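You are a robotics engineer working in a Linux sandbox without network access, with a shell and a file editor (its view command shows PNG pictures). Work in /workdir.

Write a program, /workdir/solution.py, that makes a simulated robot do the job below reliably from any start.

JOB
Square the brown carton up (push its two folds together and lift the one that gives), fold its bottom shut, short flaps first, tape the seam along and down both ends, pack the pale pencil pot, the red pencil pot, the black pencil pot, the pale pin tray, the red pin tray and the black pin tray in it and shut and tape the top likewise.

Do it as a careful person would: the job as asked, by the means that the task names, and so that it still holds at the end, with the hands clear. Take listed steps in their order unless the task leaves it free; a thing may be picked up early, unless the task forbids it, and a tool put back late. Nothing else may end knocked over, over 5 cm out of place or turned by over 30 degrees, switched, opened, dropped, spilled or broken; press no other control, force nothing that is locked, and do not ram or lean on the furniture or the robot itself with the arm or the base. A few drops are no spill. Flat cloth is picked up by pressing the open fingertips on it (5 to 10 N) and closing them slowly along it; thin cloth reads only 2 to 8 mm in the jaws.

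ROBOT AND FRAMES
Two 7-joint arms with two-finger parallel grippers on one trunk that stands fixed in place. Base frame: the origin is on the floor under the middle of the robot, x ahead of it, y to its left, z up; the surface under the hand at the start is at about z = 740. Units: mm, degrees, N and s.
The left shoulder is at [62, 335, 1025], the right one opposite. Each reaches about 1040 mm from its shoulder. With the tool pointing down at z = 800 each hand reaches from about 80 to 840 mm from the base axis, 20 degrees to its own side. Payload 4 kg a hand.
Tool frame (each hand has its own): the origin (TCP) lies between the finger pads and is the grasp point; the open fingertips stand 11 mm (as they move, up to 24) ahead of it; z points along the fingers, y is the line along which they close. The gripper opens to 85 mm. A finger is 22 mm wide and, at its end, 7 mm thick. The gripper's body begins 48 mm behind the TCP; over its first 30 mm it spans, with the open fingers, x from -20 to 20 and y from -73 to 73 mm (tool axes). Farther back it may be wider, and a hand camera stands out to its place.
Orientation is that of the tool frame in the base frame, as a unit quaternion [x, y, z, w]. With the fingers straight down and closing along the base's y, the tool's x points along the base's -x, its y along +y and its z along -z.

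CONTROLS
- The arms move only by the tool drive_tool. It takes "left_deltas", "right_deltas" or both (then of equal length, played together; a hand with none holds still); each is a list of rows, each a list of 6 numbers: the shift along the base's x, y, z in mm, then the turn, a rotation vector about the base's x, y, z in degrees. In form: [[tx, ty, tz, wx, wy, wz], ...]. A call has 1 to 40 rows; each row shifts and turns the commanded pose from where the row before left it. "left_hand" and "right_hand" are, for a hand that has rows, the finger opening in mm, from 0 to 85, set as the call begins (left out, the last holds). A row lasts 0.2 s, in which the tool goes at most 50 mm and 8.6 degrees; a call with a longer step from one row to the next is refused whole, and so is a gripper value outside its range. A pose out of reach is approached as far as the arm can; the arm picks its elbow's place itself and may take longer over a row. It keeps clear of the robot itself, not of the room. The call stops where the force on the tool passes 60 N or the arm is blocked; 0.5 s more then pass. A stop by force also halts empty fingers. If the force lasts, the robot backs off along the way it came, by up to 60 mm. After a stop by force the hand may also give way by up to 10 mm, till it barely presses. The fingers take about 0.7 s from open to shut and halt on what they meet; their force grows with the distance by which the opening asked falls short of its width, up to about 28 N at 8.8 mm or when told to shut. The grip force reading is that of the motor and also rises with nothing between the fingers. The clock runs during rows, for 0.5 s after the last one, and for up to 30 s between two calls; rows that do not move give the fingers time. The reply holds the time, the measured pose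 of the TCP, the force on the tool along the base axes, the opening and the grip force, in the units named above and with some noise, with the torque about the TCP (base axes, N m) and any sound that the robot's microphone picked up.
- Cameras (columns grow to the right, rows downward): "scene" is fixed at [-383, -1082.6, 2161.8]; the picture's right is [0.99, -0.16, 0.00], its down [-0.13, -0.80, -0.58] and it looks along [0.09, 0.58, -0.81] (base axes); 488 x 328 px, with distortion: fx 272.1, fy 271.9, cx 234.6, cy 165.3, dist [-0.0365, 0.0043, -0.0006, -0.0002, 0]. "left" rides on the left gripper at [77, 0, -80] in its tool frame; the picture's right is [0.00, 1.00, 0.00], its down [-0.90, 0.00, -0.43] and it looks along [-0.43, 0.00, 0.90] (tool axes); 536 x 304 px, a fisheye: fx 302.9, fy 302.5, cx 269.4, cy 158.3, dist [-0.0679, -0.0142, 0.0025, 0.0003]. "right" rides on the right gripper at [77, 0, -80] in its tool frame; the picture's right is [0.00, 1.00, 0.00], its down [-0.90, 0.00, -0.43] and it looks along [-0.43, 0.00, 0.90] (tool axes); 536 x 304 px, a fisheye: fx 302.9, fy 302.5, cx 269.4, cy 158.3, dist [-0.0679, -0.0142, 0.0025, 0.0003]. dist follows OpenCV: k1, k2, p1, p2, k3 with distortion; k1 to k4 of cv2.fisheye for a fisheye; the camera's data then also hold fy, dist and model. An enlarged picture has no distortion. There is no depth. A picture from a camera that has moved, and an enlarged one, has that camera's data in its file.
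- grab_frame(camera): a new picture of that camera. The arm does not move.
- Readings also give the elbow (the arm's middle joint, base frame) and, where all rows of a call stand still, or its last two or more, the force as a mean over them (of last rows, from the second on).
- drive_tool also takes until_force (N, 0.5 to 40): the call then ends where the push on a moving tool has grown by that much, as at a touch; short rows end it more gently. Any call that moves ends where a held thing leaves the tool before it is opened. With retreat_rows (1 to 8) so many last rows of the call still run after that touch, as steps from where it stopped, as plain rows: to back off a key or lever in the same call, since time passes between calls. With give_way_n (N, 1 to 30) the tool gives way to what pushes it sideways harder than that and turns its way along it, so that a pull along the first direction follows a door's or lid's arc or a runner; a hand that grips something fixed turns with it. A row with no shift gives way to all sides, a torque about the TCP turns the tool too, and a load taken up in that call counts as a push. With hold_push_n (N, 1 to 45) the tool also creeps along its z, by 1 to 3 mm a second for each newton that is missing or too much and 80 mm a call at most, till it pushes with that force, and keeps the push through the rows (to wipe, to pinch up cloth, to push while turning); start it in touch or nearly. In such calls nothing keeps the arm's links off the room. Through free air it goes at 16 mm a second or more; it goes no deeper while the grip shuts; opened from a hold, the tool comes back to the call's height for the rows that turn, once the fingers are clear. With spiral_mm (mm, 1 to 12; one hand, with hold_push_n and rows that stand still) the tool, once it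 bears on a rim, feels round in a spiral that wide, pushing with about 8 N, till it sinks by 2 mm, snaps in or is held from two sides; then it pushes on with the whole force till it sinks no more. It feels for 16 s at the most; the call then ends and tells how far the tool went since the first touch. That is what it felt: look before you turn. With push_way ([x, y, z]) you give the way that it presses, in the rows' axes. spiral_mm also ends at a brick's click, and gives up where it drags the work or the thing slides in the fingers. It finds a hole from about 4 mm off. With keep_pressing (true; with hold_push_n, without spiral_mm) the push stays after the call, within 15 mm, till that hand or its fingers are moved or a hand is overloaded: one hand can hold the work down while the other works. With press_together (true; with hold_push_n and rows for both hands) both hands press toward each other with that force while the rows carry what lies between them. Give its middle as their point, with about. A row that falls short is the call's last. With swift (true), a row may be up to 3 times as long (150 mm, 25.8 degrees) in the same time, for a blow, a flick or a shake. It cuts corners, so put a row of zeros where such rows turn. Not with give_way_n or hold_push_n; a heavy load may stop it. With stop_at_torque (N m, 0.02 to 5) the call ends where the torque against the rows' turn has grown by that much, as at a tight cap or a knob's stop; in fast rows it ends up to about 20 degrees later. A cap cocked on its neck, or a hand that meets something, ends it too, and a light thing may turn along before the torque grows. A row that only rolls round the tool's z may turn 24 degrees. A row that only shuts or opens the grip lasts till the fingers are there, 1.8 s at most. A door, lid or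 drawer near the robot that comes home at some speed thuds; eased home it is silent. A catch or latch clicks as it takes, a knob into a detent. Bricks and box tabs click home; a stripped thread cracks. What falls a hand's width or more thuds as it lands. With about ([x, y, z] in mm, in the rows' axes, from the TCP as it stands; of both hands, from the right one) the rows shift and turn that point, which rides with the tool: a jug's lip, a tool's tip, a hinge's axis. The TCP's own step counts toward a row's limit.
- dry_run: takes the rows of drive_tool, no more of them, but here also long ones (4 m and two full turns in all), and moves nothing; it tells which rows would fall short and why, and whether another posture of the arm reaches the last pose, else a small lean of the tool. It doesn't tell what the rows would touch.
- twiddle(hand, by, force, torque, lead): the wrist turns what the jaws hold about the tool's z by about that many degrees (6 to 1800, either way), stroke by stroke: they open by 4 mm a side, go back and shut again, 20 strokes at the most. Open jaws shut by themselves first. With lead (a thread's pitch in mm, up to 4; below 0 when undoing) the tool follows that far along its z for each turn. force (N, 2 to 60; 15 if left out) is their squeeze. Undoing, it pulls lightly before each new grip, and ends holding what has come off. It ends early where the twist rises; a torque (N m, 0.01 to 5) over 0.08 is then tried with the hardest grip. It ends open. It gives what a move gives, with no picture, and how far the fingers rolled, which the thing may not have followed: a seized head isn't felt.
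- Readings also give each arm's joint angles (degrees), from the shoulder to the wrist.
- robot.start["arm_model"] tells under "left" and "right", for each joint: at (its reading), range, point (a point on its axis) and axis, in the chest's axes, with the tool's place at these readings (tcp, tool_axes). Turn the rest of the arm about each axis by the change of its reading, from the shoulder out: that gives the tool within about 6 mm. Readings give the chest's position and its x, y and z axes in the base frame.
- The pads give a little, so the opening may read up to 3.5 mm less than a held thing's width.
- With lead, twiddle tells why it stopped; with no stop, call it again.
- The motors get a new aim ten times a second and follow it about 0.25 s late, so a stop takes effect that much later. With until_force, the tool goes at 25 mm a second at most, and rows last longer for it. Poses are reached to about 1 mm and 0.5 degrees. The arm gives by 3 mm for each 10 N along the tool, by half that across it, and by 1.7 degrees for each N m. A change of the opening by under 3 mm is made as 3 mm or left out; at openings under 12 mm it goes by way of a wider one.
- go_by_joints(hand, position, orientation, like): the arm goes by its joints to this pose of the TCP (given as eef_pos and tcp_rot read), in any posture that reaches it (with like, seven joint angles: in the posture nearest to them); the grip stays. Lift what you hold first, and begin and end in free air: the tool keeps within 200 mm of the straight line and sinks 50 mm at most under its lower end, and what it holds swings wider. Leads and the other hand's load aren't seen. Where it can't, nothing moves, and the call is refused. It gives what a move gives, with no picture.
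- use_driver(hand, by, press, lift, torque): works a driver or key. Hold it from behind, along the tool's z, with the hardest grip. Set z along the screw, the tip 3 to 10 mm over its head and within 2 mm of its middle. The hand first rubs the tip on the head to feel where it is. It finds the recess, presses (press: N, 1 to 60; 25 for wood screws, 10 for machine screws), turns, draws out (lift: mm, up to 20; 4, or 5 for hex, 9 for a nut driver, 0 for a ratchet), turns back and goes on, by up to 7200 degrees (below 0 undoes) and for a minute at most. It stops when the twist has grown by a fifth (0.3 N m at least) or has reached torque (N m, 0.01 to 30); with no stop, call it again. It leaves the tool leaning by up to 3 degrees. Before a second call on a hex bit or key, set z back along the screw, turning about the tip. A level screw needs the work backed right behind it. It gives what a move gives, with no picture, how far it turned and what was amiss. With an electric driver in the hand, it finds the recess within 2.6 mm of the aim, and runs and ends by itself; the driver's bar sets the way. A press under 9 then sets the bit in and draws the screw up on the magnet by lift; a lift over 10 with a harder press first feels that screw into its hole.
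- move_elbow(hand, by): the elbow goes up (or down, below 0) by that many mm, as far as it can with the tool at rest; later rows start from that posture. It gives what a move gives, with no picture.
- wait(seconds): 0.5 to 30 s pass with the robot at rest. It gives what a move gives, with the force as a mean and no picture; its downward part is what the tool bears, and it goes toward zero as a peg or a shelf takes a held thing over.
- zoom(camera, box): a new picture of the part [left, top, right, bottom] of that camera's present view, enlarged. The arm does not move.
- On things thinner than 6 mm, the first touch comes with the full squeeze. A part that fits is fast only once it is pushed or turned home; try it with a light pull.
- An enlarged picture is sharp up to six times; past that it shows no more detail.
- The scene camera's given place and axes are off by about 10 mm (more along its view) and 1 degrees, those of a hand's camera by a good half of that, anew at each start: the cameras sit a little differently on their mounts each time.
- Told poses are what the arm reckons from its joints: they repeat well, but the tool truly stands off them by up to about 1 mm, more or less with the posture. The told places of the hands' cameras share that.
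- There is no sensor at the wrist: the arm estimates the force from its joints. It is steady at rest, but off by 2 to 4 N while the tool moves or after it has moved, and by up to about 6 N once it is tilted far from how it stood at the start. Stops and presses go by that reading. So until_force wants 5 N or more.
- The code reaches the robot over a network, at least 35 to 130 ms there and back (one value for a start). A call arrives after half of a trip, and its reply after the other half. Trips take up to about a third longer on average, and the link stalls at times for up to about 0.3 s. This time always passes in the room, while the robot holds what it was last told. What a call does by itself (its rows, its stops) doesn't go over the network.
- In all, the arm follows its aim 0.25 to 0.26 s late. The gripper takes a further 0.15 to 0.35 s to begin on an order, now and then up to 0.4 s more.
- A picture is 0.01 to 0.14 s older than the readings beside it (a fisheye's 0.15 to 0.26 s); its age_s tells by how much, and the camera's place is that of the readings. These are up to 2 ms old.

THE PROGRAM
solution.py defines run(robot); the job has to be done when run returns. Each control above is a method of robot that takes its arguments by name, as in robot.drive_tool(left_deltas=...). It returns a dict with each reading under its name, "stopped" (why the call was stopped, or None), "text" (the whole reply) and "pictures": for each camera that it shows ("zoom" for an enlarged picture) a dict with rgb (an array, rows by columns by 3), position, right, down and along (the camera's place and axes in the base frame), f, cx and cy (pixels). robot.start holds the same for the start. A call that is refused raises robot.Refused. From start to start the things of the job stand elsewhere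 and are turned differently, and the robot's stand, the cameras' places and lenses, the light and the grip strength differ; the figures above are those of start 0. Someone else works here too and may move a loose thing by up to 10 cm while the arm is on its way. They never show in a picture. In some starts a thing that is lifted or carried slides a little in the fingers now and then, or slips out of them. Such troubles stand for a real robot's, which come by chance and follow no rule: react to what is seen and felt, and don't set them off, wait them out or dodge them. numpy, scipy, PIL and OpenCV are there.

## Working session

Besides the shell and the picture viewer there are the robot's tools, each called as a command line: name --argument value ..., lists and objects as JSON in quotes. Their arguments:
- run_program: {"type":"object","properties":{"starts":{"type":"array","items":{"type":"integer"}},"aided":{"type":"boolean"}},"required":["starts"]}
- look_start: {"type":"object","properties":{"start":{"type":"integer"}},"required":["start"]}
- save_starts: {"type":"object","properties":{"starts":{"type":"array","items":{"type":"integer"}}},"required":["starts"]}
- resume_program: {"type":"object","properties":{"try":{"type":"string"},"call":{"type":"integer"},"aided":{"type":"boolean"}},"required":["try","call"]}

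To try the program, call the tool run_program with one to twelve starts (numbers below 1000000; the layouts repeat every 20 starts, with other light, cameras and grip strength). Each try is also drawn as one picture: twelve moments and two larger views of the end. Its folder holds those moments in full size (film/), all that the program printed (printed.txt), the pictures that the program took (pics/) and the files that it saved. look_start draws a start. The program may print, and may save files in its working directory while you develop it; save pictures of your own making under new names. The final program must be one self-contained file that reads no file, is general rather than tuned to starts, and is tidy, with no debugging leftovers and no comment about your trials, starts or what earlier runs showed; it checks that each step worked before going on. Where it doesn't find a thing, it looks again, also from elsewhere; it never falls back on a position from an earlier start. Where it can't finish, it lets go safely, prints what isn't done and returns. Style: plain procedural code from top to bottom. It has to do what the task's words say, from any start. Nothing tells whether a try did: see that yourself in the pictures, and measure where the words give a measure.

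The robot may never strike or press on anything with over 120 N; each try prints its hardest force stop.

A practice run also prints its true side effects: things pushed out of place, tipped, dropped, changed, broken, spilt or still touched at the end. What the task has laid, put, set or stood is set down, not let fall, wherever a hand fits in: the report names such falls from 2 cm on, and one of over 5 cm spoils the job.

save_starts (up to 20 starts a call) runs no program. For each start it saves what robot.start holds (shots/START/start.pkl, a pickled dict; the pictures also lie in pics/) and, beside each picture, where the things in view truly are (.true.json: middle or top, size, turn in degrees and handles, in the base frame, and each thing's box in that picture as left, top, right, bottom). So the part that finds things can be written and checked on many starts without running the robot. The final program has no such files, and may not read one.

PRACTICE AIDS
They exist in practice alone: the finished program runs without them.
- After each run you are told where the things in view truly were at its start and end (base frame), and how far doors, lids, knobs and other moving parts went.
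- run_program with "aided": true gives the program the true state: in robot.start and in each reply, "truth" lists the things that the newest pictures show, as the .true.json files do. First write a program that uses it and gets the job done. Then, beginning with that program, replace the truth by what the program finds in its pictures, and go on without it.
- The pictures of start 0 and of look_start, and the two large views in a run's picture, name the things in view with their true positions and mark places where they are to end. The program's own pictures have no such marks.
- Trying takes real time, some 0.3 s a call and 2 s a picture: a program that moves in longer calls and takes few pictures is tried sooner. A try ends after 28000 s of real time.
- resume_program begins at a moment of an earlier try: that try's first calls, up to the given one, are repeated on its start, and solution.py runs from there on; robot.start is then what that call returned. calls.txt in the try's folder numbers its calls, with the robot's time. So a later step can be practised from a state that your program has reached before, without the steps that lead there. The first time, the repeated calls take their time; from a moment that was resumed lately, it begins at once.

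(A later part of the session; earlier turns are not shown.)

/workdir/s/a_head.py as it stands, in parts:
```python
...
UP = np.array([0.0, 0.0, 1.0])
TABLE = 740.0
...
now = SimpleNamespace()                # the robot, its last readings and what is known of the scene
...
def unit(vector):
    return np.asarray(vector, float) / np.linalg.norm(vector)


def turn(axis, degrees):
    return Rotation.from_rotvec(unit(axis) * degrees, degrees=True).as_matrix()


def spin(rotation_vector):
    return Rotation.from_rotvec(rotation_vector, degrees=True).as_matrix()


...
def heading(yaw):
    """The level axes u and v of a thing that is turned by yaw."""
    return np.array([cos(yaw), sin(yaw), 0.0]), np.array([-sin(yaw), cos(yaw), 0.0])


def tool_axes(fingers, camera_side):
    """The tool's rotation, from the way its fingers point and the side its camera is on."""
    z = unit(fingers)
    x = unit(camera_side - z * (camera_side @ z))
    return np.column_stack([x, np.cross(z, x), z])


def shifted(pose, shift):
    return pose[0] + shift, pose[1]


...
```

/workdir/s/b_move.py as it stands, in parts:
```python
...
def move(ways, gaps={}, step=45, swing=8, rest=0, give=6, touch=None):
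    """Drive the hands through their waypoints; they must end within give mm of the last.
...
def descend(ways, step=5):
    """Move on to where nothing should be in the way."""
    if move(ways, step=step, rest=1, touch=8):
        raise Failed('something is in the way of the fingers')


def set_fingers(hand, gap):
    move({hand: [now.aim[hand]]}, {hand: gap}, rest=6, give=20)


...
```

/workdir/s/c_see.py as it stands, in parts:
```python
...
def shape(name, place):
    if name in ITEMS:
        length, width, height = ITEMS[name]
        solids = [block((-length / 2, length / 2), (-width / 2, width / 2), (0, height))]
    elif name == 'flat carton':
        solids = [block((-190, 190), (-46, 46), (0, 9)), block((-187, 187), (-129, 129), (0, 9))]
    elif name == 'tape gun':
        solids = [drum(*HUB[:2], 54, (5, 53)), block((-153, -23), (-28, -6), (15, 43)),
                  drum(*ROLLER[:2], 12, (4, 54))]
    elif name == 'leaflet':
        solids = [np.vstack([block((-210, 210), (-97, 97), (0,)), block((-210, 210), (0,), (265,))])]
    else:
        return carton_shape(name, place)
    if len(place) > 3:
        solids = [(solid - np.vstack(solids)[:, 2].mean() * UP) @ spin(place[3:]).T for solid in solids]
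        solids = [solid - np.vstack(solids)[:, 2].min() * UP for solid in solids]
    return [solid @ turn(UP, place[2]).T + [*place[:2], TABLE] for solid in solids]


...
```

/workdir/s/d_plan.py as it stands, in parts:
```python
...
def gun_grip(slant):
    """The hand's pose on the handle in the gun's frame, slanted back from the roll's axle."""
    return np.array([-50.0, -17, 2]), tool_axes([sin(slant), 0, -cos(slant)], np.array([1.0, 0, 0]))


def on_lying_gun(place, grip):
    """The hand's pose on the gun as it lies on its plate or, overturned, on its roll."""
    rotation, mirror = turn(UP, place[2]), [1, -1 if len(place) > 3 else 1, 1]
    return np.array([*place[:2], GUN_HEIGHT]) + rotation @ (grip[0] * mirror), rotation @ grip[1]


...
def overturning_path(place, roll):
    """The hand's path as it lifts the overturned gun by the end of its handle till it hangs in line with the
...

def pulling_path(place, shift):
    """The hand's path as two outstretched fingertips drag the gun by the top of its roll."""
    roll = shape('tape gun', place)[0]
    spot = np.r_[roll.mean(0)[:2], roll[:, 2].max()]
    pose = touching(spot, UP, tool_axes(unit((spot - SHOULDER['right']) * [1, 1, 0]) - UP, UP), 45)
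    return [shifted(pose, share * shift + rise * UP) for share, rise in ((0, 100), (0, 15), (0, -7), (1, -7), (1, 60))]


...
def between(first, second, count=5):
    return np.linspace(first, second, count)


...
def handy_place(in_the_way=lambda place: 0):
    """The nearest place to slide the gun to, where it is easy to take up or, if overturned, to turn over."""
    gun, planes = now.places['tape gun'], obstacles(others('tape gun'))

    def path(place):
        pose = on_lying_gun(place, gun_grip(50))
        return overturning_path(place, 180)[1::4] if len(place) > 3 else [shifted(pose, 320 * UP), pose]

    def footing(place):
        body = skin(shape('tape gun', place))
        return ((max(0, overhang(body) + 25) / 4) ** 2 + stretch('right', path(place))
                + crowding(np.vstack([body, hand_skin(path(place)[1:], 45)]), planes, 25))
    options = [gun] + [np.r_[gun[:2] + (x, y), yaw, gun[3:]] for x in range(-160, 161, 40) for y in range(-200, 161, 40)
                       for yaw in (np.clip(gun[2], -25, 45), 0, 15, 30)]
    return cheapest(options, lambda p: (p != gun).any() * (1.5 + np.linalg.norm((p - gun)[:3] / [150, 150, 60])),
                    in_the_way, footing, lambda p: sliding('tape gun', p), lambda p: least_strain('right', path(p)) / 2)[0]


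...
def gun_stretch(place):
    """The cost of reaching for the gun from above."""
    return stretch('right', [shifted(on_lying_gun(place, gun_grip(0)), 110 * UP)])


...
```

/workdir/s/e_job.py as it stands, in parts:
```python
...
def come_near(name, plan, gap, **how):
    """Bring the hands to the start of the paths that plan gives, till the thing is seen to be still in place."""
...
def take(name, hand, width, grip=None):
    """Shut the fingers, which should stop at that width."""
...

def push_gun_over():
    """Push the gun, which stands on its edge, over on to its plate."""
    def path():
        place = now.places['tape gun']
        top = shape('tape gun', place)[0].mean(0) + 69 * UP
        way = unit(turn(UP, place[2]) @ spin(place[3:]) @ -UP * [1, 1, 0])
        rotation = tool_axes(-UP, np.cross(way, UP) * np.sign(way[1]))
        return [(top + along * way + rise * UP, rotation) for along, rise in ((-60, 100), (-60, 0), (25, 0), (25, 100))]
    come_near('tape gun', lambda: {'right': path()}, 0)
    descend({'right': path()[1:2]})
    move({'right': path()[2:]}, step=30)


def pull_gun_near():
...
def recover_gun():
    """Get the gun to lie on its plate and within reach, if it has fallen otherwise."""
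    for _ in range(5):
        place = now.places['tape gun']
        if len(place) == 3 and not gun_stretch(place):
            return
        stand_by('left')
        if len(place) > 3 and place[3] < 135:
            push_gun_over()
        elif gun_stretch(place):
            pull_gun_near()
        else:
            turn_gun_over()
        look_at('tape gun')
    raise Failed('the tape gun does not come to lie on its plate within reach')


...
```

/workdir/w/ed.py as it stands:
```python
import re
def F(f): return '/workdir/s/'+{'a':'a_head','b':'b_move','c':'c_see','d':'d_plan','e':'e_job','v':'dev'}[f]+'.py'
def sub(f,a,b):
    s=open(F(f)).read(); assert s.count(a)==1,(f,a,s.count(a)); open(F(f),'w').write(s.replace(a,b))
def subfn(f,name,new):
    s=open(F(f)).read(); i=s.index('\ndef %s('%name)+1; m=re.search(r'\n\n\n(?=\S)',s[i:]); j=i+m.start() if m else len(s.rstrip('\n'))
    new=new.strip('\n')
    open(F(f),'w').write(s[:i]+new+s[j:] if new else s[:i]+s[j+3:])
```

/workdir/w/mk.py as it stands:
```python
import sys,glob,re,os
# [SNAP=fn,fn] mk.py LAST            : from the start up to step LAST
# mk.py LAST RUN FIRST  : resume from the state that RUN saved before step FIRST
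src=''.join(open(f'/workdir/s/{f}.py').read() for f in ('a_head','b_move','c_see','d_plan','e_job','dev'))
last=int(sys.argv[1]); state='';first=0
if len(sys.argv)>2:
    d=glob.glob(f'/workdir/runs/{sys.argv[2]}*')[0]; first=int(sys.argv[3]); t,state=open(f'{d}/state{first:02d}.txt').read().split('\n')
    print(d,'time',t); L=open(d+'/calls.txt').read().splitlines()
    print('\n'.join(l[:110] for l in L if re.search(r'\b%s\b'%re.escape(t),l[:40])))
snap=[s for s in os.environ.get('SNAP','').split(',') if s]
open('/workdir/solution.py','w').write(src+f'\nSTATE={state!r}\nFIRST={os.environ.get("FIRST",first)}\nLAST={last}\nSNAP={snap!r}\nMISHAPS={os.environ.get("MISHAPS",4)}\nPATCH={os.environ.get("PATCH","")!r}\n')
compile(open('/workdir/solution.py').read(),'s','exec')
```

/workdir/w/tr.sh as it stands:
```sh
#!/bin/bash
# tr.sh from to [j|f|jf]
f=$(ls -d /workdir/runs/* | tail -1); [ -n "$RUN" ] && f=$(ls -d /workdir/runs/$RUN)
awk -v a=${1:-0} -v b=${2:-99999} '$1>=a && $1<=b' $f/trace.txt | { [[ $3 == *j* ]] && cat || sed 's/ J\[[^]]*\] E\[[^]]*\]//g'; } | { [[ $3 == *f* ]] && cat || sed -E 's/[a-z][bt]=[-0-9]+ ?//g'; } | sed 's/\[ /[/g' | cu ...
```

View /workdir/w/o.png

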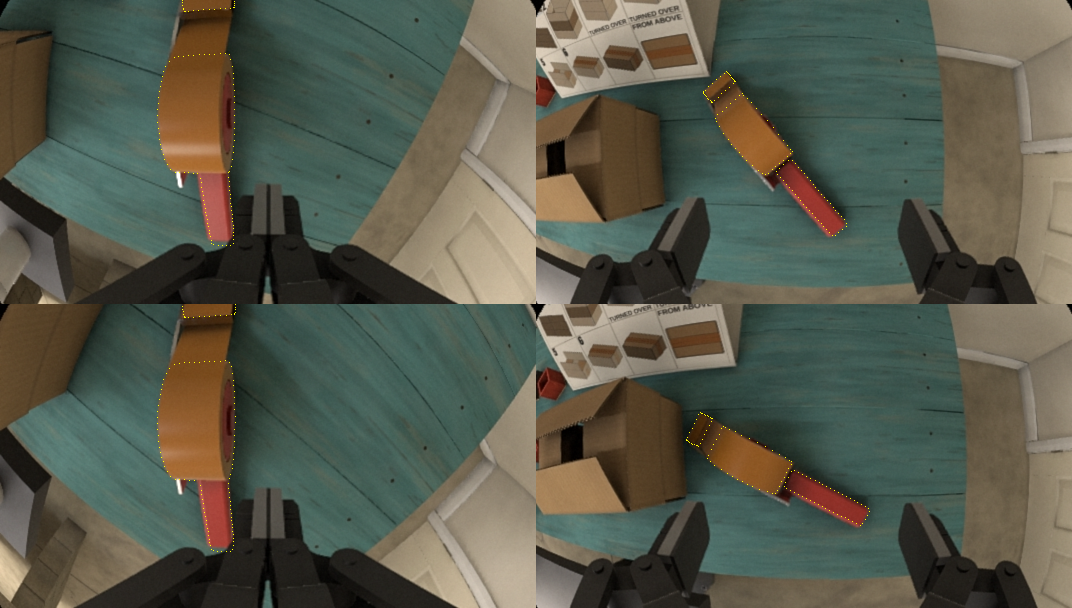

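```bash
cd /workdir/w; cat > e3.py <<'E'
from ed import *
sub('d','''def pulling_path(''','''def laying_path(place):
    """The hand's path as it takes the gun that stands on its edge by its roll, and leans it toward its plate."""
    way = unit(turn(UP, place[2]) @ spin(place[3:]) @ -UP * [1, 1, 0])
    foot = np.r_[shape('tape gun', place)[0].mean(0)[:2], TABLE] + 27 * way
    leans = [turn(np.cross(UP, way), angle) for angle in range(0, 51, 10)]
    poses = [(foot + lean @ (88 * UP - 27 * way), lean @ tool_axes(-UP, heading(place[2])[0])) for lean in leans]
    return [shifted(poses[0], 100 * UP), *poses, shifted(poses[-1], 80 * leans[-1] @ UP)]


def pulling_path(''')
sub('d','''    """The nearest place to slide the gun to, where it is easy to take up or, if overturned, to turn over."""''','''    """The nearest place to slide the gun to, where it is easy to take up or, if it has fallen, to put right."""''')
sub('d','''        pose = on_lying_gun(place, gun_grip(50))
        return overturning_path(place, 180)[1::4] if len(place) > 3 else [shifted(pose, 320 * UP), pose]
''','''        if len(place) > 3:
            return laying_path(place)[1::3] if place[3] < 135 else overturning_path(place, 180)[1::4]
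        return [shifted(on_lying_gun(place, gun_grip(50)), rise * UP) for rise in (320, 0)]
''')
subfn('e','push_gun_over','''
def lay_gun_flat():
    """Take the gun that stands on its edge to where there is room, and lay it on its plate."""
    goal = handy_place()
    come_near('tape gun', lambda: {'right': laying_path(now.places['tape gun'])[:2] + laying_path(goal)[1:]}, 85)
    descend({'right': laying_path(now.places['tape gun'])[1:2]})
    take('tape gun', 'right', (40, 60))
    move({'right': [laying_path(place)[1] for place in between(now.places['tape gun'], goal)] + laying_path(goal)[2:-1]},
         step=12, swing=4, rest=1, give=15)
    now.held, now.places['tape gun'] = None, goal[:3]
    set_fingers('right', 85)
    move({'right': laying_path(goal)[-1:]}, step=8, give=15)
''')
sub('e','''        if len(place) > 3 and place[3] < 135:
            push_gun_over()
        elif gun_stretch(place):
            pull_gun_near()
''','''        if gun_stretch(place):
            pull_gun_near()
        elif place[3] < 135:
            lay_gun_flat()
''')
E
python3 e3.py; python3 lint.py; cd ..;  FIRST=5 PATCH="now.places['tape gun']=np.r_[482,-703.4,22.3,90,-5,5]; recover_gun()" python3 w/mk.py 5 078_start28 5
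```

```text
undefined set()
unused ['run'] []
long [(232, 126), (1037, 126), (1227, 126), (1683, 126)] 1905
/workdir/runs/078_start28 time 234.4
88 234.4 s drive_tool
```

resume_program --try "078_start28" --call 119 --aided true

```text
start 28: the program ran to its end; ended at 343 s after 13 calls; force stops 0; side effects: none; picture: runs/080_start28/film.png
truly, at the start (base frame, mm): brown carton middle [346.0, -215.0, 742.0], turned -74.0 degrees; pale pencil pot middle [528.0, 208.0, 775.0], turned 137.0 degrees; brown carton inside top [306.0, -227.0, 823.0], turned -74.0 degrees; red pencil pot middle [618.0, -43.0, 775.0], turned 40.0 degrees; black pencil pot middle [351.0, 46.0, 775.0], turned 90.0 degrees; pale pin tray middle [291.0, 139.0, 757.0], turned 102.0 degrees; red pin tray middle [473.0, 45.0, 757.0], turned -133.0 degrees; black pin tray middle [640.0, 100.0, 757.0], turned -176.0 degrees; leaflet middle [689.0, -332.0, 873.0], turned -90.0 degrees; brown carton back top flap middle [476.0, -344.0, 751.0], turned to 0.0 degrees (shut 90.0, open 0.0); brown carton back wall middle [390.0, -369.0, 751.0], turned to 178.0 degrees (shut 90.0, open 0.0); brown carton front top flap middle [431.0, -190.0, 742.0], turned to 0.0 degrees (shut 90.0, open 0.0); brown carton left top flap middle [419.0, -162.0, 748.0], turned to 0.0 degrees (shut 90.0, open 0.0); brown carton back bottom flap middle [305.0, -393.0, 751.0], turned to 0.0 degrees (shut 90.0, open 0.0); brown carton left wall middle [338.0, -186.0, 748.0], turned to 2.0 degrees (shut 90.0, open 0.0); brown carton front bottom flap middle [261.0, -240.0, 742.0], turned to 0.0 degrees (shut 90.0, open 0.0)
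truly, at the end (base frame, mm): brown carton middle [356.0, -348.0, 869.0], turned -83.0 degrees; pale pencil pot middle [528.0, 208.0, 775.0], turned 137.0 degrees; brown carton inside top [437.0, -338.0, 911.0], turned -83.0 degrees; red pencil pot middle [618.0, -43.0, 775.0], turned 40.0 degrees; black pencil pot middle [351.0, 46.0, 775.0], turned 90.0 degrees; pale pin tray middle [291.0, 139.0, 757.0], turned 102.0 degrees; red pin tray middle [473.0, 45.0, 757.0], turned -133.0 degrees; black pin tray middle [640.0, 100.0, 757.0], turned -176.0 degrees; peen hammer middle [328.0, 562.0, 788.0], turned -90.0 degrees; brown carton right wall middle [451.0, -451.0, 869.0], turned to 88.9 degrees (shut 90.0, open 0.0); brown carton right bottom flap middle [447.0, -410.0, 915.0], turned to 87.8 degrees (shut 90.0, open 0.0); red tape gun middle [596.0, -601.0, 769.0], turned 8.0 degrees; paper label middle [546.0, 570.0, 816.0], turned -90.0 degrees; brown carton back bottom flap middle [490.0, -335.0, 945.0], turned to 46.2 degrees (shut 90.0, open 0.0); brown carton right top flap middle [451.0, -451.0, 784.0], turned to 0.1 degrees (shut 90.0, open 0.0); brown carton front bottom flap middle [388.0, -344.0, 942.0], turned to 52.0 degrees (shut 90.0, open 0.0)
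truly, parts that move: brown carton back top flap turns from 90 (shut) to 0 (open) degrees: 0 at the start, 0 to 0.8 on the way, 0.8 at the end; brown carton back wall turns from 90 (shut) to 0 (open) degrees: 178 at the start, 91.1 to 178 on the way, 91.1 at the end; brown carton front top flap turns from 90 (shut) to 0 (open) degrees: 0 at the start, 0 to 0.6 on the way, 0.6 at the end; brown carton left top flap turns from 90 (shut) to 0 (open) degrees: 0 at the start, 0 to 0 on the way, 0 at the end; brown carton back bottom flap turns from 90 (shut) to 0 (open) degrees: 0 at the start, 0 to 46.2 on the way, 46.2 at the end; brown carton left wall turns from 90 (shut) to 0 (open) degrees: 2 at the start, 2 to 2 on the way, 2 at the end; brown carton front bottom flap turns from 90 (shut) to 0 (open) degrees: 0 at the start, 0 to 52 on the way, 52 at the end; brown carton right wall turns from 90 (shut) to 0 (open) degrees: 88.9 at the start, 88.9 to 88.9 on the way, 88.9 at the end
```

```bash
cd /workdir; cat runs/080_start28/log.txt | cut -c1-150; RUN=080_start28 w/tr.sh 300 400 | cut -c1-170 | grep -v "shoot_from"; cat runs/080_start28/printed.txt
```

```text
  317 tape gun [ 488.3 -700.2   22.7   90.1   -5.     5. ] 0.78 err [7.3 2.8 0.7]
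  343 tape gun [ 595.9 -600.4    8.4] 0.97 err [-0.1  0.6  0.4]
  343 tape gun [ 595.9 -600.4    8.4] 0.97 err [-0.1  0.6  0.4]
312.7 come_near:4 R[400 -690 1095] F[0 0 1] g85 |[356 -348 869] y-83 t90
315.7 go_by_joints:3 R[516 -689 1090] F[-1 1 0] g85 |[356 -348 869] y-83 t90
317.4 come_near:4 R[515 -690 928] F[0 -3 -1] g85 |[356 -348 869] y-83 t90
323.7 lay_gun_flat:4 R[521 -686 827] F[-1 -1 1] g85 |[356 -348 869] y-83 t90
326.3 take:3 R[522 -686 827] F[-2 -1 0] g58 |[356 -348 869] y-83 t90
332.6 lay_gun_flat:6 R[638 -587 817] F[-4 0 -1] g58 |[356 -348 869] y-83 t90 [595 -618 790] y5 t40
335.2 lay_gun_flat:9 R[638 -587 817] F[-3 -1 1] g85 |[356 -348 869] y-83 t90
337.8 lay_gun_flat:10 R[638 -525 868] F[-2 -2 -1] g85 |[356 -348 869] y-83 t90
```

```bash
cd /workdir/w; python3 - <<'E'
from ed import *
sub('e',"take('tape gun', 'right', (40, 60))","take('tape gun', 'right', (40, 68))")
E
cd ..; python3 w/mk.py 18 078_start22 14
```

```text
/workdir/runs/078_start22 time 879.6
332 879.6 s drive_tool
```

```bash
cd /workdir; MISHAPS=14 python3 w/mk.py 18; cp -r s s_bak8
```

```text
(no output)
```

run_program --starts '[42,58,40,41,44,49,50,52,55,59,45,53]' --aided true

```text
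start 42: the program ran to its end; ended at 1244 s after 489 calls; force stops 0; side effects: none; picture: runs/081_start42/film.png
truly, at the start (base frame, mm): brown carton middle [504.0, -306.0, 742.0], turned -107.0 degrees; pale pencil pot middle [535.0, -93.0, 775.0], turned 177.0 degrees; brown carton inside top [464.0, -294.0, 823.0], turned -107.0 degrees; red pencil pot middle [612.0, -90.0, 775.0], turned -3.0 degrees; black pencil pot middle [374.0, 14.0, 775.0], turned -6.0 degrees; pale pin tray middle [432.0, -80.0, 757.0], turned -145.0 degrees; red pin tray middle [495.0, 113.0, 757.0], turned 23.0 degrees; black pin tray middle [646.0, 167.0, 757.0], turned 43.0 degrees; brown carton back wall middle [459.0, -459.0, 751.0], turned to 178.0 degrees (shut 90.0, open 0.0); brown carton back bottom flap middle [374.0, -434.0, 751.0], turned to 0.0 degrees (shut 90.0, open 0.0); brown carton left wall middle [513.0, -277.0, 748.0], turned to 2.0 degrees (shut 90.0, open 0.0); brown carton back top flap middle [544.0, -484.0, 751.0], turned to 0.0 degrees (shut 90.0, open 0.0); brown carton front bottom flap middle [419.0, -280.0, 742.0], turned to 0.0 degrees (shut 90.0, open 0.0); brown carton left bottom flap middle [432.0, -253.0, 748.0], turned to 0.0 degrees (shut 90.0, open 0.0); brown carton front top flap middle [590.0, -331.0, 742.0], turned to 0.0 degrees (shut 90.0, open 0.0); brown carton left top flap middle [594.0, -301.0, 748.0], turned to 0.0 degrees (shut 90.0, open 0.0)
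truly, at the end (base frame, mm): brown carton middle [464.0, -381.0, 790.0], turned -91.0 degrees; peen hammer middle [378.0, 562.0, 788.0], turned -90.0 degrees; brown carton right top flap middle [380.0, -454.0, 834.0], turned to 90.0 degrees (shut 90.0, open 0.0); brown carton right wall middle [381.0, -494.0, 790.0], turned to 88.2 degrees (shut 90.0, open 0.0); red tape gun middle [498.0, -691.0, 769.0], turned 9.0 degrees; paper label middle [596.0, 570.0, 816.0], turned -90.0 degrees; brown carton back top flap middle [341.0, -385.0, 838.0], turned to 90.1 degrees (shut 90.0, open 0.0); brown carton front top flap middle [423.0, -380.0, 838.0], turned to 90.2 degrees (shut 90.0, open 0.0); brown carton back wall middle [300.0, -384.0, 790.0], turned to 91.8 degrees (shut 90.0, open 0.0)
truly, parts that move: brown carton back wall turns from 90 (shut) to 0 (open) degrees: 178 at the start, 45.3 to 178 on the way, 91.8 at the end; brown carton back bottom flap turns from 90 (shut) to 0 (open) degrees: 0 at the start, -3.3 to 90.3 on the way, 90 at the end; brown carton left wall turns from 90 (shut) to 0 (open) degrees: 2 at the start, 2 to 134.7 on the way, 88.2 at the end; brown carton back top flap turns from 90 (shut) to 0 (open) degrees: 0 at the start, -31.7 to 90.4 on the way, 90.1 at the end; brown carton front bottom flap turns from 90 (shut) to 0 (open) degrees: 0 at the start, 0 to 90.4 on the way, 90 at the end; brown carton left bottom flap turns from 90 (shut) to 0 (open) degrees: 0 at the start, 0 to 93.7 on the way, 89.7 at the end; brown carton front top flap turns from 90 (shut) to 0 (open) degrees: 0 at the start, -43.2 to 90.3 on the way, 90.2 at the end; brown carton left top flap turns from 90 (shut) to 0 (open) degrees: 0 at the start, 0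 to 94.2 on the way, 89.9 at the end
753 pack:1801>shift_item:1760 something is in the way of the fingers
977 fold_flaps:1611>fold_long:1600 a long flap has not come down
DONE 1244.4

start 58: the program ran to its end; ended at 1219 s after 457 calls; force stops 0; side effects: none; picture: runs/081_start58/film.png
truly, at the start (base frame, mm): brown carton middle [448.0, -280.0, 742.0], turned -71.0 degrees; pale pencil pot middle [447.0, 100.0, 775.0], turned -102.0 degrees; brown carton inside top [408.0, -294.0, 823.0], turned -71.0 degrees; red pencil pot middle [367.0, -93.0, 775.0], turned 169.0 degrees; black pencil pot middle [351.0, 47.0, 775.0], turned 20.0 degrees; pale pin tray middle [590.0, 93.0, 757.0], turned 57.0 degrees; red pin tray middle [460.0, -11.0, 757.0], turned 166.0 degrees; black pin tray middle [627.0, -114.0, 757.0], turned -147.0 degrees; brown carton left wall middle [438.0, -251.0, 748.0], turned to 2.0 degrees (shut 90.0, open 0.0); brown carton left bottom flap middle [358.0, -279.0, 748.0], turned to 0.0 degrees (shut 90.0, open 0.0); brown carton front bottom flap middle [364.0, -309.0, 742.0], turned to 0.0 degrees (shut 90.0, open 0.0); brown carton left top flap middle [518.0, -223.0, 748.0], turned to 0.0 degrees (shut 90.0, open 0.0); brown carton front top flap middle [532.0, -250.0, 742.0], turned to 0.0 degrees (shut 90.0, open 0.0); brown carton back wall middle [501.0, -430.0, 751.0], turned to 178.0 degrees (shut 90.0, open 0.0); brown carton back bottom flap middle [417.0, -460.0, 751.0], turned to 0.0 degrees (shut 90.0, open 0.0); brown carton back top flap middle [584.0, -401.0, 751.0], turned to 0.0 degrees (shut 90.0, open 0.0)
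truly, at the end (base frame, mm): brown carton middle [572.0, -325.0, 790.0], turned -79.0 degrees; peen hammer middle [378.0, 562.0, 788.0], turned -90.0 degrees; paper label middle [596.0, 570.0, 816.0], turned -90.0 degrees; brown carton right top flap middle [504.0, -412.0, 834.0], turned to 89.9 degrees (shut 90.0, open 0.0); brown carton right wall middle [512.0, -452.0, 790.0], turned to 88.7 degrees (shut 90.0, open 0.0); red tape gun middle [618.0, -675.0, 769.0], turned -17.0 degrees
truly, parts that move: brown carton left wall turns from 90 (shut) to 0 (open) degrees: 2 at the start, 2 to 134.7 on the way, 88.7 at the end; brown carton left bottom flap turns from 90 (shut) to 0 (open) degrees: 0 at the start, 0 to 94 on the way, 89.7 at the end; brown carton front bottom flap turns from 90 (shut) to 0 (open) degrees: 0 at the start, 0 to 90.4 on the way, 90 at the end; brown carton left top flap turns from 90 (shut) to 0 (open) degrees: 0 at the start, 0 to 93.3 on the way, 89.9 at the end; brown carton front top flap turns from 90 (shut) to 0 (open) degrees: 0 at the start, -35.3 to 90.3 on the way, 90.2 at the end; brown carton back wall turns from 90 (shut) to 0 (open) degrees: 178 at the start, 45.3 to 178 on the way, 91.3 at the end; brown carton back bottom flap turns from 90 (shut) to 0 (open) degrees: 0 at the start, -3.2 to 90.3 on the way, 90 at the end; brown carton back top flap turns from 90 (shut) to 0 (open) degrees: 0 at the start, -40.8 to 90.4 on the way, 90.1 at the end
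228 fold_flaps:1611>fold_long:1600 a long flap has not come down
974 fold_flaps:1611>fold_long:1600 a long flap has not come down
DONE 1219.1

start 40: the program ran to its end; ended at 1096 s after 413 calls; force stops 0; side effects: none; picture: runs/081_start40/film.png
truly, at the start (base frame, mm): brown carton middle [473.0, -307.0, 742.0], turned -105.0 degrees; pale pencil pot middle [357.0, 175.0, 775.0], turned 55.0 degrees; brown carton inside top [432.0, -296.0, 823.0], turned -105.0 degrees; red pencil pot middle [357.0, 45.0, 775.0], turned -108.0 degrees; black pencil pot middle [603.0, 117.0, 775.0], turned -4.0 degrees; pale pin tray middle [345.0, -67.0, 757.0], turned -99.0 degrees; red pin tray middle [484.0, -78.0, 757.0], turned -170.0 degrees; black pin tray middle [511.0, 44.0, 757.0], turned -16.0 degrees; brown carton left wall middle [481.0, -278.0, 748.0], turned to 2.0 degrees (shut 90.0, open 0.0); brown carton back wall middle [431.0, -462.0, 751.0], turned to 178.0 degrees (shut 90.0, open 0.0); brown carton left top flap middle [563.0, -301.0, 748.0], turned to 0.0 degrees (shut 90.0, open 0.0); brown carton front top flap middle [558.0, -331.0, 742.0], turned to 0.0 degrees (shut 90.0, open 0.0); brown carton back top flap middle [516.0, -485.0, 751.0], turned to 0.0 degrees (shut 90.0, open 0.0); brown carton left bottom flap middle [399.0, -256.0, 748.0], turned to 0.0 degrees (shut 90.0, open 0.0); brown carton front bottom flap middle [387.0, -284.0, 742.0], turned to 0.0 degrees (shut 90.0, open 0.0); brown carton back bottom flap middle [345.0, -438.0, 751.0], turned to 0.0 degrees (shut 90.0, open 0.0)
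truly, at the end (base frame, mm): brown carton middle [540.0, -336.0, 790.0], turned -86.0 degrees; peen hammer middle [328.0, 562.0, 788.0], turned -90.0 degrees; red tape gun middle [449.0, -702.0, 769.0], turned 23.0 degrees; paper label middle [546.0, 570.0, 816.0], turned -90.0 degrees; brown carton right top flap middle [462.0, -415.0, 834.0], turned to 89.9 degrees (shut 90.0, open 0.0); brown carton right wall middle [466.0, -455.0, 790.0], turned to 88.3 degrees (shut 90.0, open 0.0); label feeder middle [599.0, 570.0, 777.0], turned -90.0 degrees; brown carton back top flap middle [417.0, -349.0, 838.0], turned to 90.1 degrees (shut 90.0, open 0.0)
truly, parts that move: brown carton left wall turns from 90 (shut) to 0 (open) degrees: 2 at the start, 2 to 133.6 on the way, 88.3 at the end; brown carton back wall turns from 90 (shut) to 0 (open) degrees: 178 at the start, 46.4 to 178 on the way, 91.7 at the end; brown carton left top flap turns from 90 (shut) to 0 (open) degrees: 0 at the start, 0 to 93.4 on the way, 89.9 at the end; brown carton front top flap turns from 90 (shut) to 0 (open) degrees: 0 at the start, -35.9 to 90.3 on the way, 90.2 at the end; brown carton back top flap turns from 90 (shut) to 0 (open) degrees: 0 at the start, -40.8 to 90.4 on the way, 90.1 at the end; brown carton left bottom flap turns from 90 (shut) to 0 (open) degrees: 0 at the start, 0 to 93.5 on the way, 89.7 at the end; brown carton front bottom flap turns from 90 (shut) to 0 (open) degrees: 0 at the start, 0 to 90.4 on the way, 90 at the end; brown carton back bottom flap turns from 90 (shut) to 0 (open) degrees: 0 at the start, -3.8 to 90.3 on the way, 90 at the end
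DONE 1095.5

start 41: the program ran to its end; ended at 1140 s after 434 calls; force stops 0; side effects: none; picture: runs/081_start41/film.png
truly, at the start (base frame, mm): brown carton middle [588.0, -225.0, 742.0], turned -105.0 degrees; pale pencil pot middle [438.0, 32.0, 775.0], turned 101.0 degrees; brown carton inside top [547.0, -214.0, 823.0], turned -105.0 degrees; red pencil pot middle [496.0, 207.0, 775.0], turned -173.0 degrees; black pencil pot middle [534.0, 115.0, 775.0], turned -140.0 degrees; pale pin tray middle [388.0, -105.0, 757.0], turned -43.0 degrees; red pin tray middle [405.0, 199.0, 757.0], turned -129.0 degrees; black pin tray middle [572.0, 10.0, 757.0], turned -171.0 degrees; brown carton left bottom flap middle [513.0, -174.0, 748.0], turned to 0.0 degrees (shut 90.0, open 0.0); brown carton front bottom flap middle [502.0, -202.0, 742.0], turned to 0.0 degrees (shut 90.0, open 0.0); brown carton left wall middle [595.0, -196.0, 748.0], turned to 2.0 degrees (shut 90.0, open 0.0); brown carton back bottom flap middle [461.0, -357.0, 751.0], turned to 0.0 degrees (shut 90.0, open 0.0); brown carton left top flap middle [678.0, -217.0, 748.0], turned to 0.0 degrees (shut 90.0, open 0.0); brown carton back wall middle [547.0, -379.0, 751.0], turned to 178.0 degrees (shut 90.0, open 0.0); brown carton front top flap middle [674.0, -248.0, 742.0], turned to 0.0 degrees (shut 90.0, open 0.0); brown carton back top flap middle [633.0, -402.0, 751.0], turned to 0.0 degrees (shut 90.0, open 0.0)
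truly, at the end (base frame, mm): brown carton middle [561.0, -324.0, 790.0], turned -80.0 degrees; peen hammer middle [378.0, 612.0, 788.0], turned -90.0 degrees; paper label middle [596.0, 620.0, 816.0], turned -90.0 degrees; red tape gun middle [546.0, -651.0, 769.0], turned 35.0 degrees; brown carton right top flap middle [492.0, -409.0, 834.0], turned to 90.0 degrees (shut 90.0, open 0.0); brown carton right wall middle [500.0, -449.0, 790.0], turned to 89.1 degrees (shut 90.0, open 0.0)
truly, parts that move: brown carton left bottom flap turns from 90 (shut) to 0 (open) degrees: 0 at the start, 0 to 94 on the way, 89.7 at the end; brown carton front bottom flap turns from 90 (shut) to 0 (open) degrees: 0 at the start, 0 to 90.4 on the way, 90 at the end; brown carton left wall turns from 90 (shut) to 0 (open) degrees: 2 at the start, 2 to 133.9 on the way, 89.1 at the end; brown carton back bottom flap turns from 90 (shut) to 0 (open) degrees: 0 at the start, -3 to 90.3 on the way, 90 at the end; brown carton left top flap turns from 90 (shut) to 0 (open) degrees: 0 at the start, 0 to 94.1 on the way, 90 at the end; brown carton back wall turns from 90 (shut) to 0 (open) degrees: 178 at the start, 46.1 to 178 on the way, 90.9 at the end; brown carton front top flap turns from 90 (shut) to 0 (open) degrees: 0 at the start, -39.6 to 90.3 on the way, 90.3 at the end; brown carton back top flap turns from 90 (shut) to 0 (open) degrees: 0 at the start, -36.1 to 90.5 on the way, 90.1 at the end
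1043 tape_seam:1718>lay_tape:1713>put_gun_down:1447>carry_gun:1443>move:305 the right hand did not get where it should
DONE 1140.4

start 44: the program ran to its end; ended at 1229 s after 463 calls; force stops 0; side effects: none; picture: runs/081_start44/film.png
truly, at the start (base frame, mm): brown carton middle [381.0, -76.0, 742.0], turned -74.0 degrees; pale pencil pot middle [309.0, 294.0, 775.0], turned -42.0 degrees; brown carton inside top [341.0, -88.0, 823.0], turned -74.0 degrees; red pencil pot middle [541.0, 389.0, 775.0], turned 91.0 degrees; black pencil pot middle [590.0, 230.0, 775.0], turned 129.0 degrees; pale pin tray middle [363.0, 117.0, 757.0], turned -155.0 degrees; red pin tray middle [448.0, 235.0, 757.0], turned 152.0 degrees; black pin tray middle [553.0, 86.0, 757.0], turned -90.0 degrees; brown carton left top flap middle [454.0, -24.0, 748.0], turned to 0.0 degrees (shut 90.0, open 0.0); brown carton front top flap middle [466.0, -51.0, 742.0], turned to 0.0 degrees (shut 90.0, open 0.0); brown carton left wall middle [373.0, -47.0, 748.0], turned to 2.0 degrees (shut 90.0, open 0.0); brown carton back top flap middle [511.0, -205.0, 751.0], turned to 0.0 degrees (shut 90.0, open 0.0); brown carton back wall middle [426.0, -230.0, 751.0], turned to 178.0 degrees (shut 90.0, open 0.0); brown carton left bottom flap middle [291.0, -71.0, 748.0], turned to 0.0 degrees (shut 90.0, open 0.0); leaflet middle [732.0, -130.0, 873.0], turned -83.0 degrees; brown carton front bottom flap middle [296.0, -101.0, 742.0], turned to 0.0 degrees (shut 90.0, open 0.0)
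truly, at the end (base frame, mm): brown carton middle [474.0, -308.0, 790.0], turned -81.0 degrees; peen hammer middle [328.0, 762.0, 788.0], turned -90.0 degrees; paper label middle [546.0, 770.0, 816.0], turned -90.0 degrees; brown carton right top flap middle [404.0, -393.0, 834.0], turned to 89.9 degrees (shut 90.0, open 0.0); brown carton right wall middle [411.0, -433.0, 790.0], turned to 88.8 degrees (shut 90.0, open 0.0); label feeder middle [599.0, 770.0, 777.0], turned -90.0 degrees; red tape gun middle [521.0, -499.0, 769.0], turned -1.0 degrees
truly, parts that move: brown carton left top flap turns from 90 (shut) to 0 (open) degrees: 0 at the start, 0 to 94.7 on the way, 89.9 at the end; brown carton front top flap turns from 90 (shut) to 0 (open) degrees: 0 at the start, -42.6 to 90.3 on the way, 90.2 at the end; brown carton left wall turns from 90 (shut) to 0 (open) degrees: 2 at the start, 2 to 134 on the way, 88.8 at the end; brown carton back top flap turns from 90 (shut) to 0 (open) degrees: 0 at the start, -33 to 90.5 on the way, 90.1 at the end; brown carton back wall turns from 90 (shut) to 0 (open) degrees: 178 at the start, 46 to 178 on the way, 91.2 at the end; brown carton left bottom flap turns from 90 (shut) to 0 (open) degrees: 0 at the start, 0 to 93.4 on the way, 89.7 at the end; brown carton front bottom flap turns from 90 (shut) to 0 (open) degrees: 0 at the start, 0 to 90.4 on the way, 90 at the end; brown carton back bottom flap turns from 90 (shut) to 0 (open) degrees: 0 at the start, -3.1 to 90.3 on the way, 90 at the end
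DONE 1228.7

start 49: the program ran to its end; ended at 1549 s after 607 calls; force stops 0; side effects: tape gun is still touched; picture: runs/081_start49/film.png
truly, at the start (base frame, mm): brown carton middle [408.0, -76.0, 742.0], turned -70.0 degrees; pale pencil pot middle [529.0, 251.0, 775.0], turned -121.0 degrees; brown carton inside top [368.0, -90.0, 823.0], turned -70.0 degrees; red pencil pot middle [540.0, 159.0, 775.0], turned -42.0 degrees; black pencil pot middle [695.0, 232.0, 775.0], turned -80.0 degrees; pale pin tray middle [349.0, 112.0, 757.0], turned 173.0 degrees; red pin tray middle [361.0, 202.0, 757.0], turned -169.0 degrees; black pin tray middle [451.0, 362.0, 757.0], turned 76.0 degrees; brown carton left wall middle [398.0, -48.0, 748.0], turned to 2.0 degrees (shut 90.0, open 0.0); brown carton left top flap middle [478.0, -19.0, 748.0], turned to 0.0 degrees (shut 90.0, open 0.0); brown carton front top flap middle [492.0, -46.0, 742.0], turned to 0.0 degrees (shut 90.0, open 0.0); brown carton left bottom flap middle [318.0, -76.0, 748.0], turned to 0.0 degrees (shut 90.0, open 0.0); brown carton back wall middle [462.0, -227.0, 751.0], turned to 178.0 degrees (shut 90.0, open 0.0); brown carton back top flap middle [545.0, -197.0, 751.0], turned to 0.0 degrees (shut 90.0, open 0.0); brown carton front bottom flap middle [324.0, -106.0, 742.0], turned to 0.0 degrees (shut 90.0, open 0.0); brown carton back bottom flap middle [378.0, -257.0, 751.0], turned to 0.0 degrees (shut 90.0, open 0.0)
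truly, at the end (base frame, mm): brown carton middle [536.0, -192.0, 790.0], turned -69.0 degrees; red tape gun middle [484.0, -406.0, 940.0], turned 14.0 degrees; brown carton right top flap middle [485.0, -288.0, 834.0], turned to 90.0 degrees (shut 90.0, open 0.0); brown carton right wall middle [500.0, -326.0, 790.0], turned to 89.3 degrees (shut 90.0, open 0.0); brown carton back top flap middle [422.0, -237.0, 838.0], turned to 90.1 degrees (shut 90.0, open 0.0); brown carton back wall middle [384.0, -252.0, 790.0], turned to 90.7 degrees (shut 90.0, open 0.0); brown carton front top flap middle [498.0, -206.0, 838.0], turned to 90.3 degrees (shut 90.0, open 0.0); brown carton left top flap middle [435.0, -155.0, 834.0], turned to 90.0 degrees (shut 90.0, open 0.0); brown carton left wall middle [420.0, -117.0, 790.0], turned to 89.3 degrees (shut 90.0, open 0.0); leaflet middle [793.0, -194.0, 873.0], turned -99.0 degrees
truly, parts that move: brown carton left wall turns from 90 (shut) to 0 (open) degrees: 2 at the start, 2 to 133.7 on the way, 89.3 at the end; brown carton left top flap turns from 90 (shut) to 0 (open) degrees: 0 at the start, 0 to 94.9 on the way, 90 at the end; brown carton front top flap turns from 90 (shut) to 0 (open) degrees: 0 at the start, -41.7 to 90.3 on the way, 90.3 at the end; brown carton left bottom flap turns from 90 (shut) to 0 (open) degrees: 0 at the start, 0 to 93.4 on the way, 89.7 at the end; brown carton back wall turns from 90 (shut) to 0 (open) degrees: 178 at the start, 46.3 to 178 on the way, 90.7 at the end; brown carton back top flap turns from 90 (shut) to 0 (open) degrees: 0 at the start, -37.1 to 90.5 on the way, 90.1 at the end; brown carton front bottom flap turns from 90 (shut) to 0 (open) degrees: 0 at the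 start, 0 to 90.4 on the way, 90 at the end; brown carton back bottom flap turns from 90 (shut) to 0 (open) degrees: 0 at the start, -4 to 90.3 on the way, 90 at the end
955 fold_flaps:1611>fold_long:1600 a long flap has not come down
1204 bring_gun:1360>put_gun_down:1447>carry_gun:1443>move:305 the right hand did not get where it should right hand out of reach, approached as far as the arm can: row 21 (row 21: joint 4 at its end (1 is at the shoulder); short by 7.0 mm and 0.0 degrees)
1291 bring_gun:1360>put_gun_down:1447>carry_gun:1443>move:305 the right hand did not get where it should right hand out of reach, approached as far as the arm can: row 21 (row 21: joint 4 at its end (1 is at the shoulder); short by 6.0 mm and 0.0 degrees)
1380 bring_gun:1360>put_gun_down:1447>carry_gun:1443>move:305 the right hand did not get where it should right hand out of reach, approached as far as the arm can: row 21 (row 21: joint 4 at its end (1 is at the shoulder); short by 7.0 mm and 0.0 degrees)
1464 bring_gun:1360>put_gun_down:1447>carry_gun:1443>move:305 the right hand did not get where it should right hand out of reach, approached as far as the arm can: row 21 (row 21: joint 4 at its end (1 is at the shoulder); short by 6.0 mm and 0.0 degrees)
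1549 bring_gun:1360>put_gun_down:1447>carry_gun:1443>move:305 the right hand did not get where it should right hand out of reach, approached as far as the arm can: row 22 (row 22: joint 4 at its end (1 is at the shoulder); short by 19.0 mm and 0.0 degrees
GAVE UP at 16 put the tape gun back

start 50: the program ran to its end; ended at 1224 s after 483 calls; force stops 0; side effects: none; picture: runs/081_start50/film.png
truly, at the start (base frame, mm): brown carton middle [426.0, -62.0, 742.0], turned -89.0 degrees; pale pencil pot middle [387.0, 217.0, 775.0], turned -5.0 degrees; brown carton inside top [384.0, -63.0, 823.0], turned -89.0 degrees; red pencil pot middle [470.0, 246.0, 775.0], turned 85.0 degrees; black pencil pot middle [470.0, 387.0, 775.0], turned 67.0 degrees; pale pin tray middle [631.0, 229.0, 757.0], turned -2.0 degrees; red pin tray middle [367.0, 352.0, 757.0], turned -110.0 degrees; black pin tray middle [411.0, 92.0, 757.0], turned -179.0 degrees; brown carton left bottom flap middle [341.0, -33.0, 748.0], turned to 0.0 degrees (shut 90.0, open 0.0); brown carton left wall middle [425.0, -32.0, 748.0], turned to 2.0 degrees (shut 90.0, open 0.0); brown carton front bottom flap middle [337.0, -64.0, 742.0], turned to 0.0 degrees (shut 90.0, open 0.0); brown carton left top flap middle [510.0, -30.0, 748.0], turned to 0.0 degrees (shut 90.0, open 0.0); brown carton front top flap middle [515.0, -60.0, 742.0], turned to 0.0 degrees (shut 90.0, open 0.0); brown carton back bottom flap middle [340.0, -223.0, 751.0], turned to 0.0 degrees (shut 90.0, open 0.0); brown carton back wall middle [429.0, -222.0, 751.0], turned to 178.0 degrees (shut 90.0, open 0.0); brown carton back top flap middle [518.0, -220.0, 751.0], turned to 0.0 degrees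 (shut 90.0, open 0.0)
truly, at the end (base frame, mm): brown carton middle [544.0, -253.0, 790.0], turned -70.0 degrees; peen hammer middle [328.0, 762.0, 788.0], turned -90.0 degrees; paper label middle [546.0, 770.0, 816.0], turned -90.0 degrees; label feeder middle [599.0, 770.0, 777.0], turned -90.0 degrees
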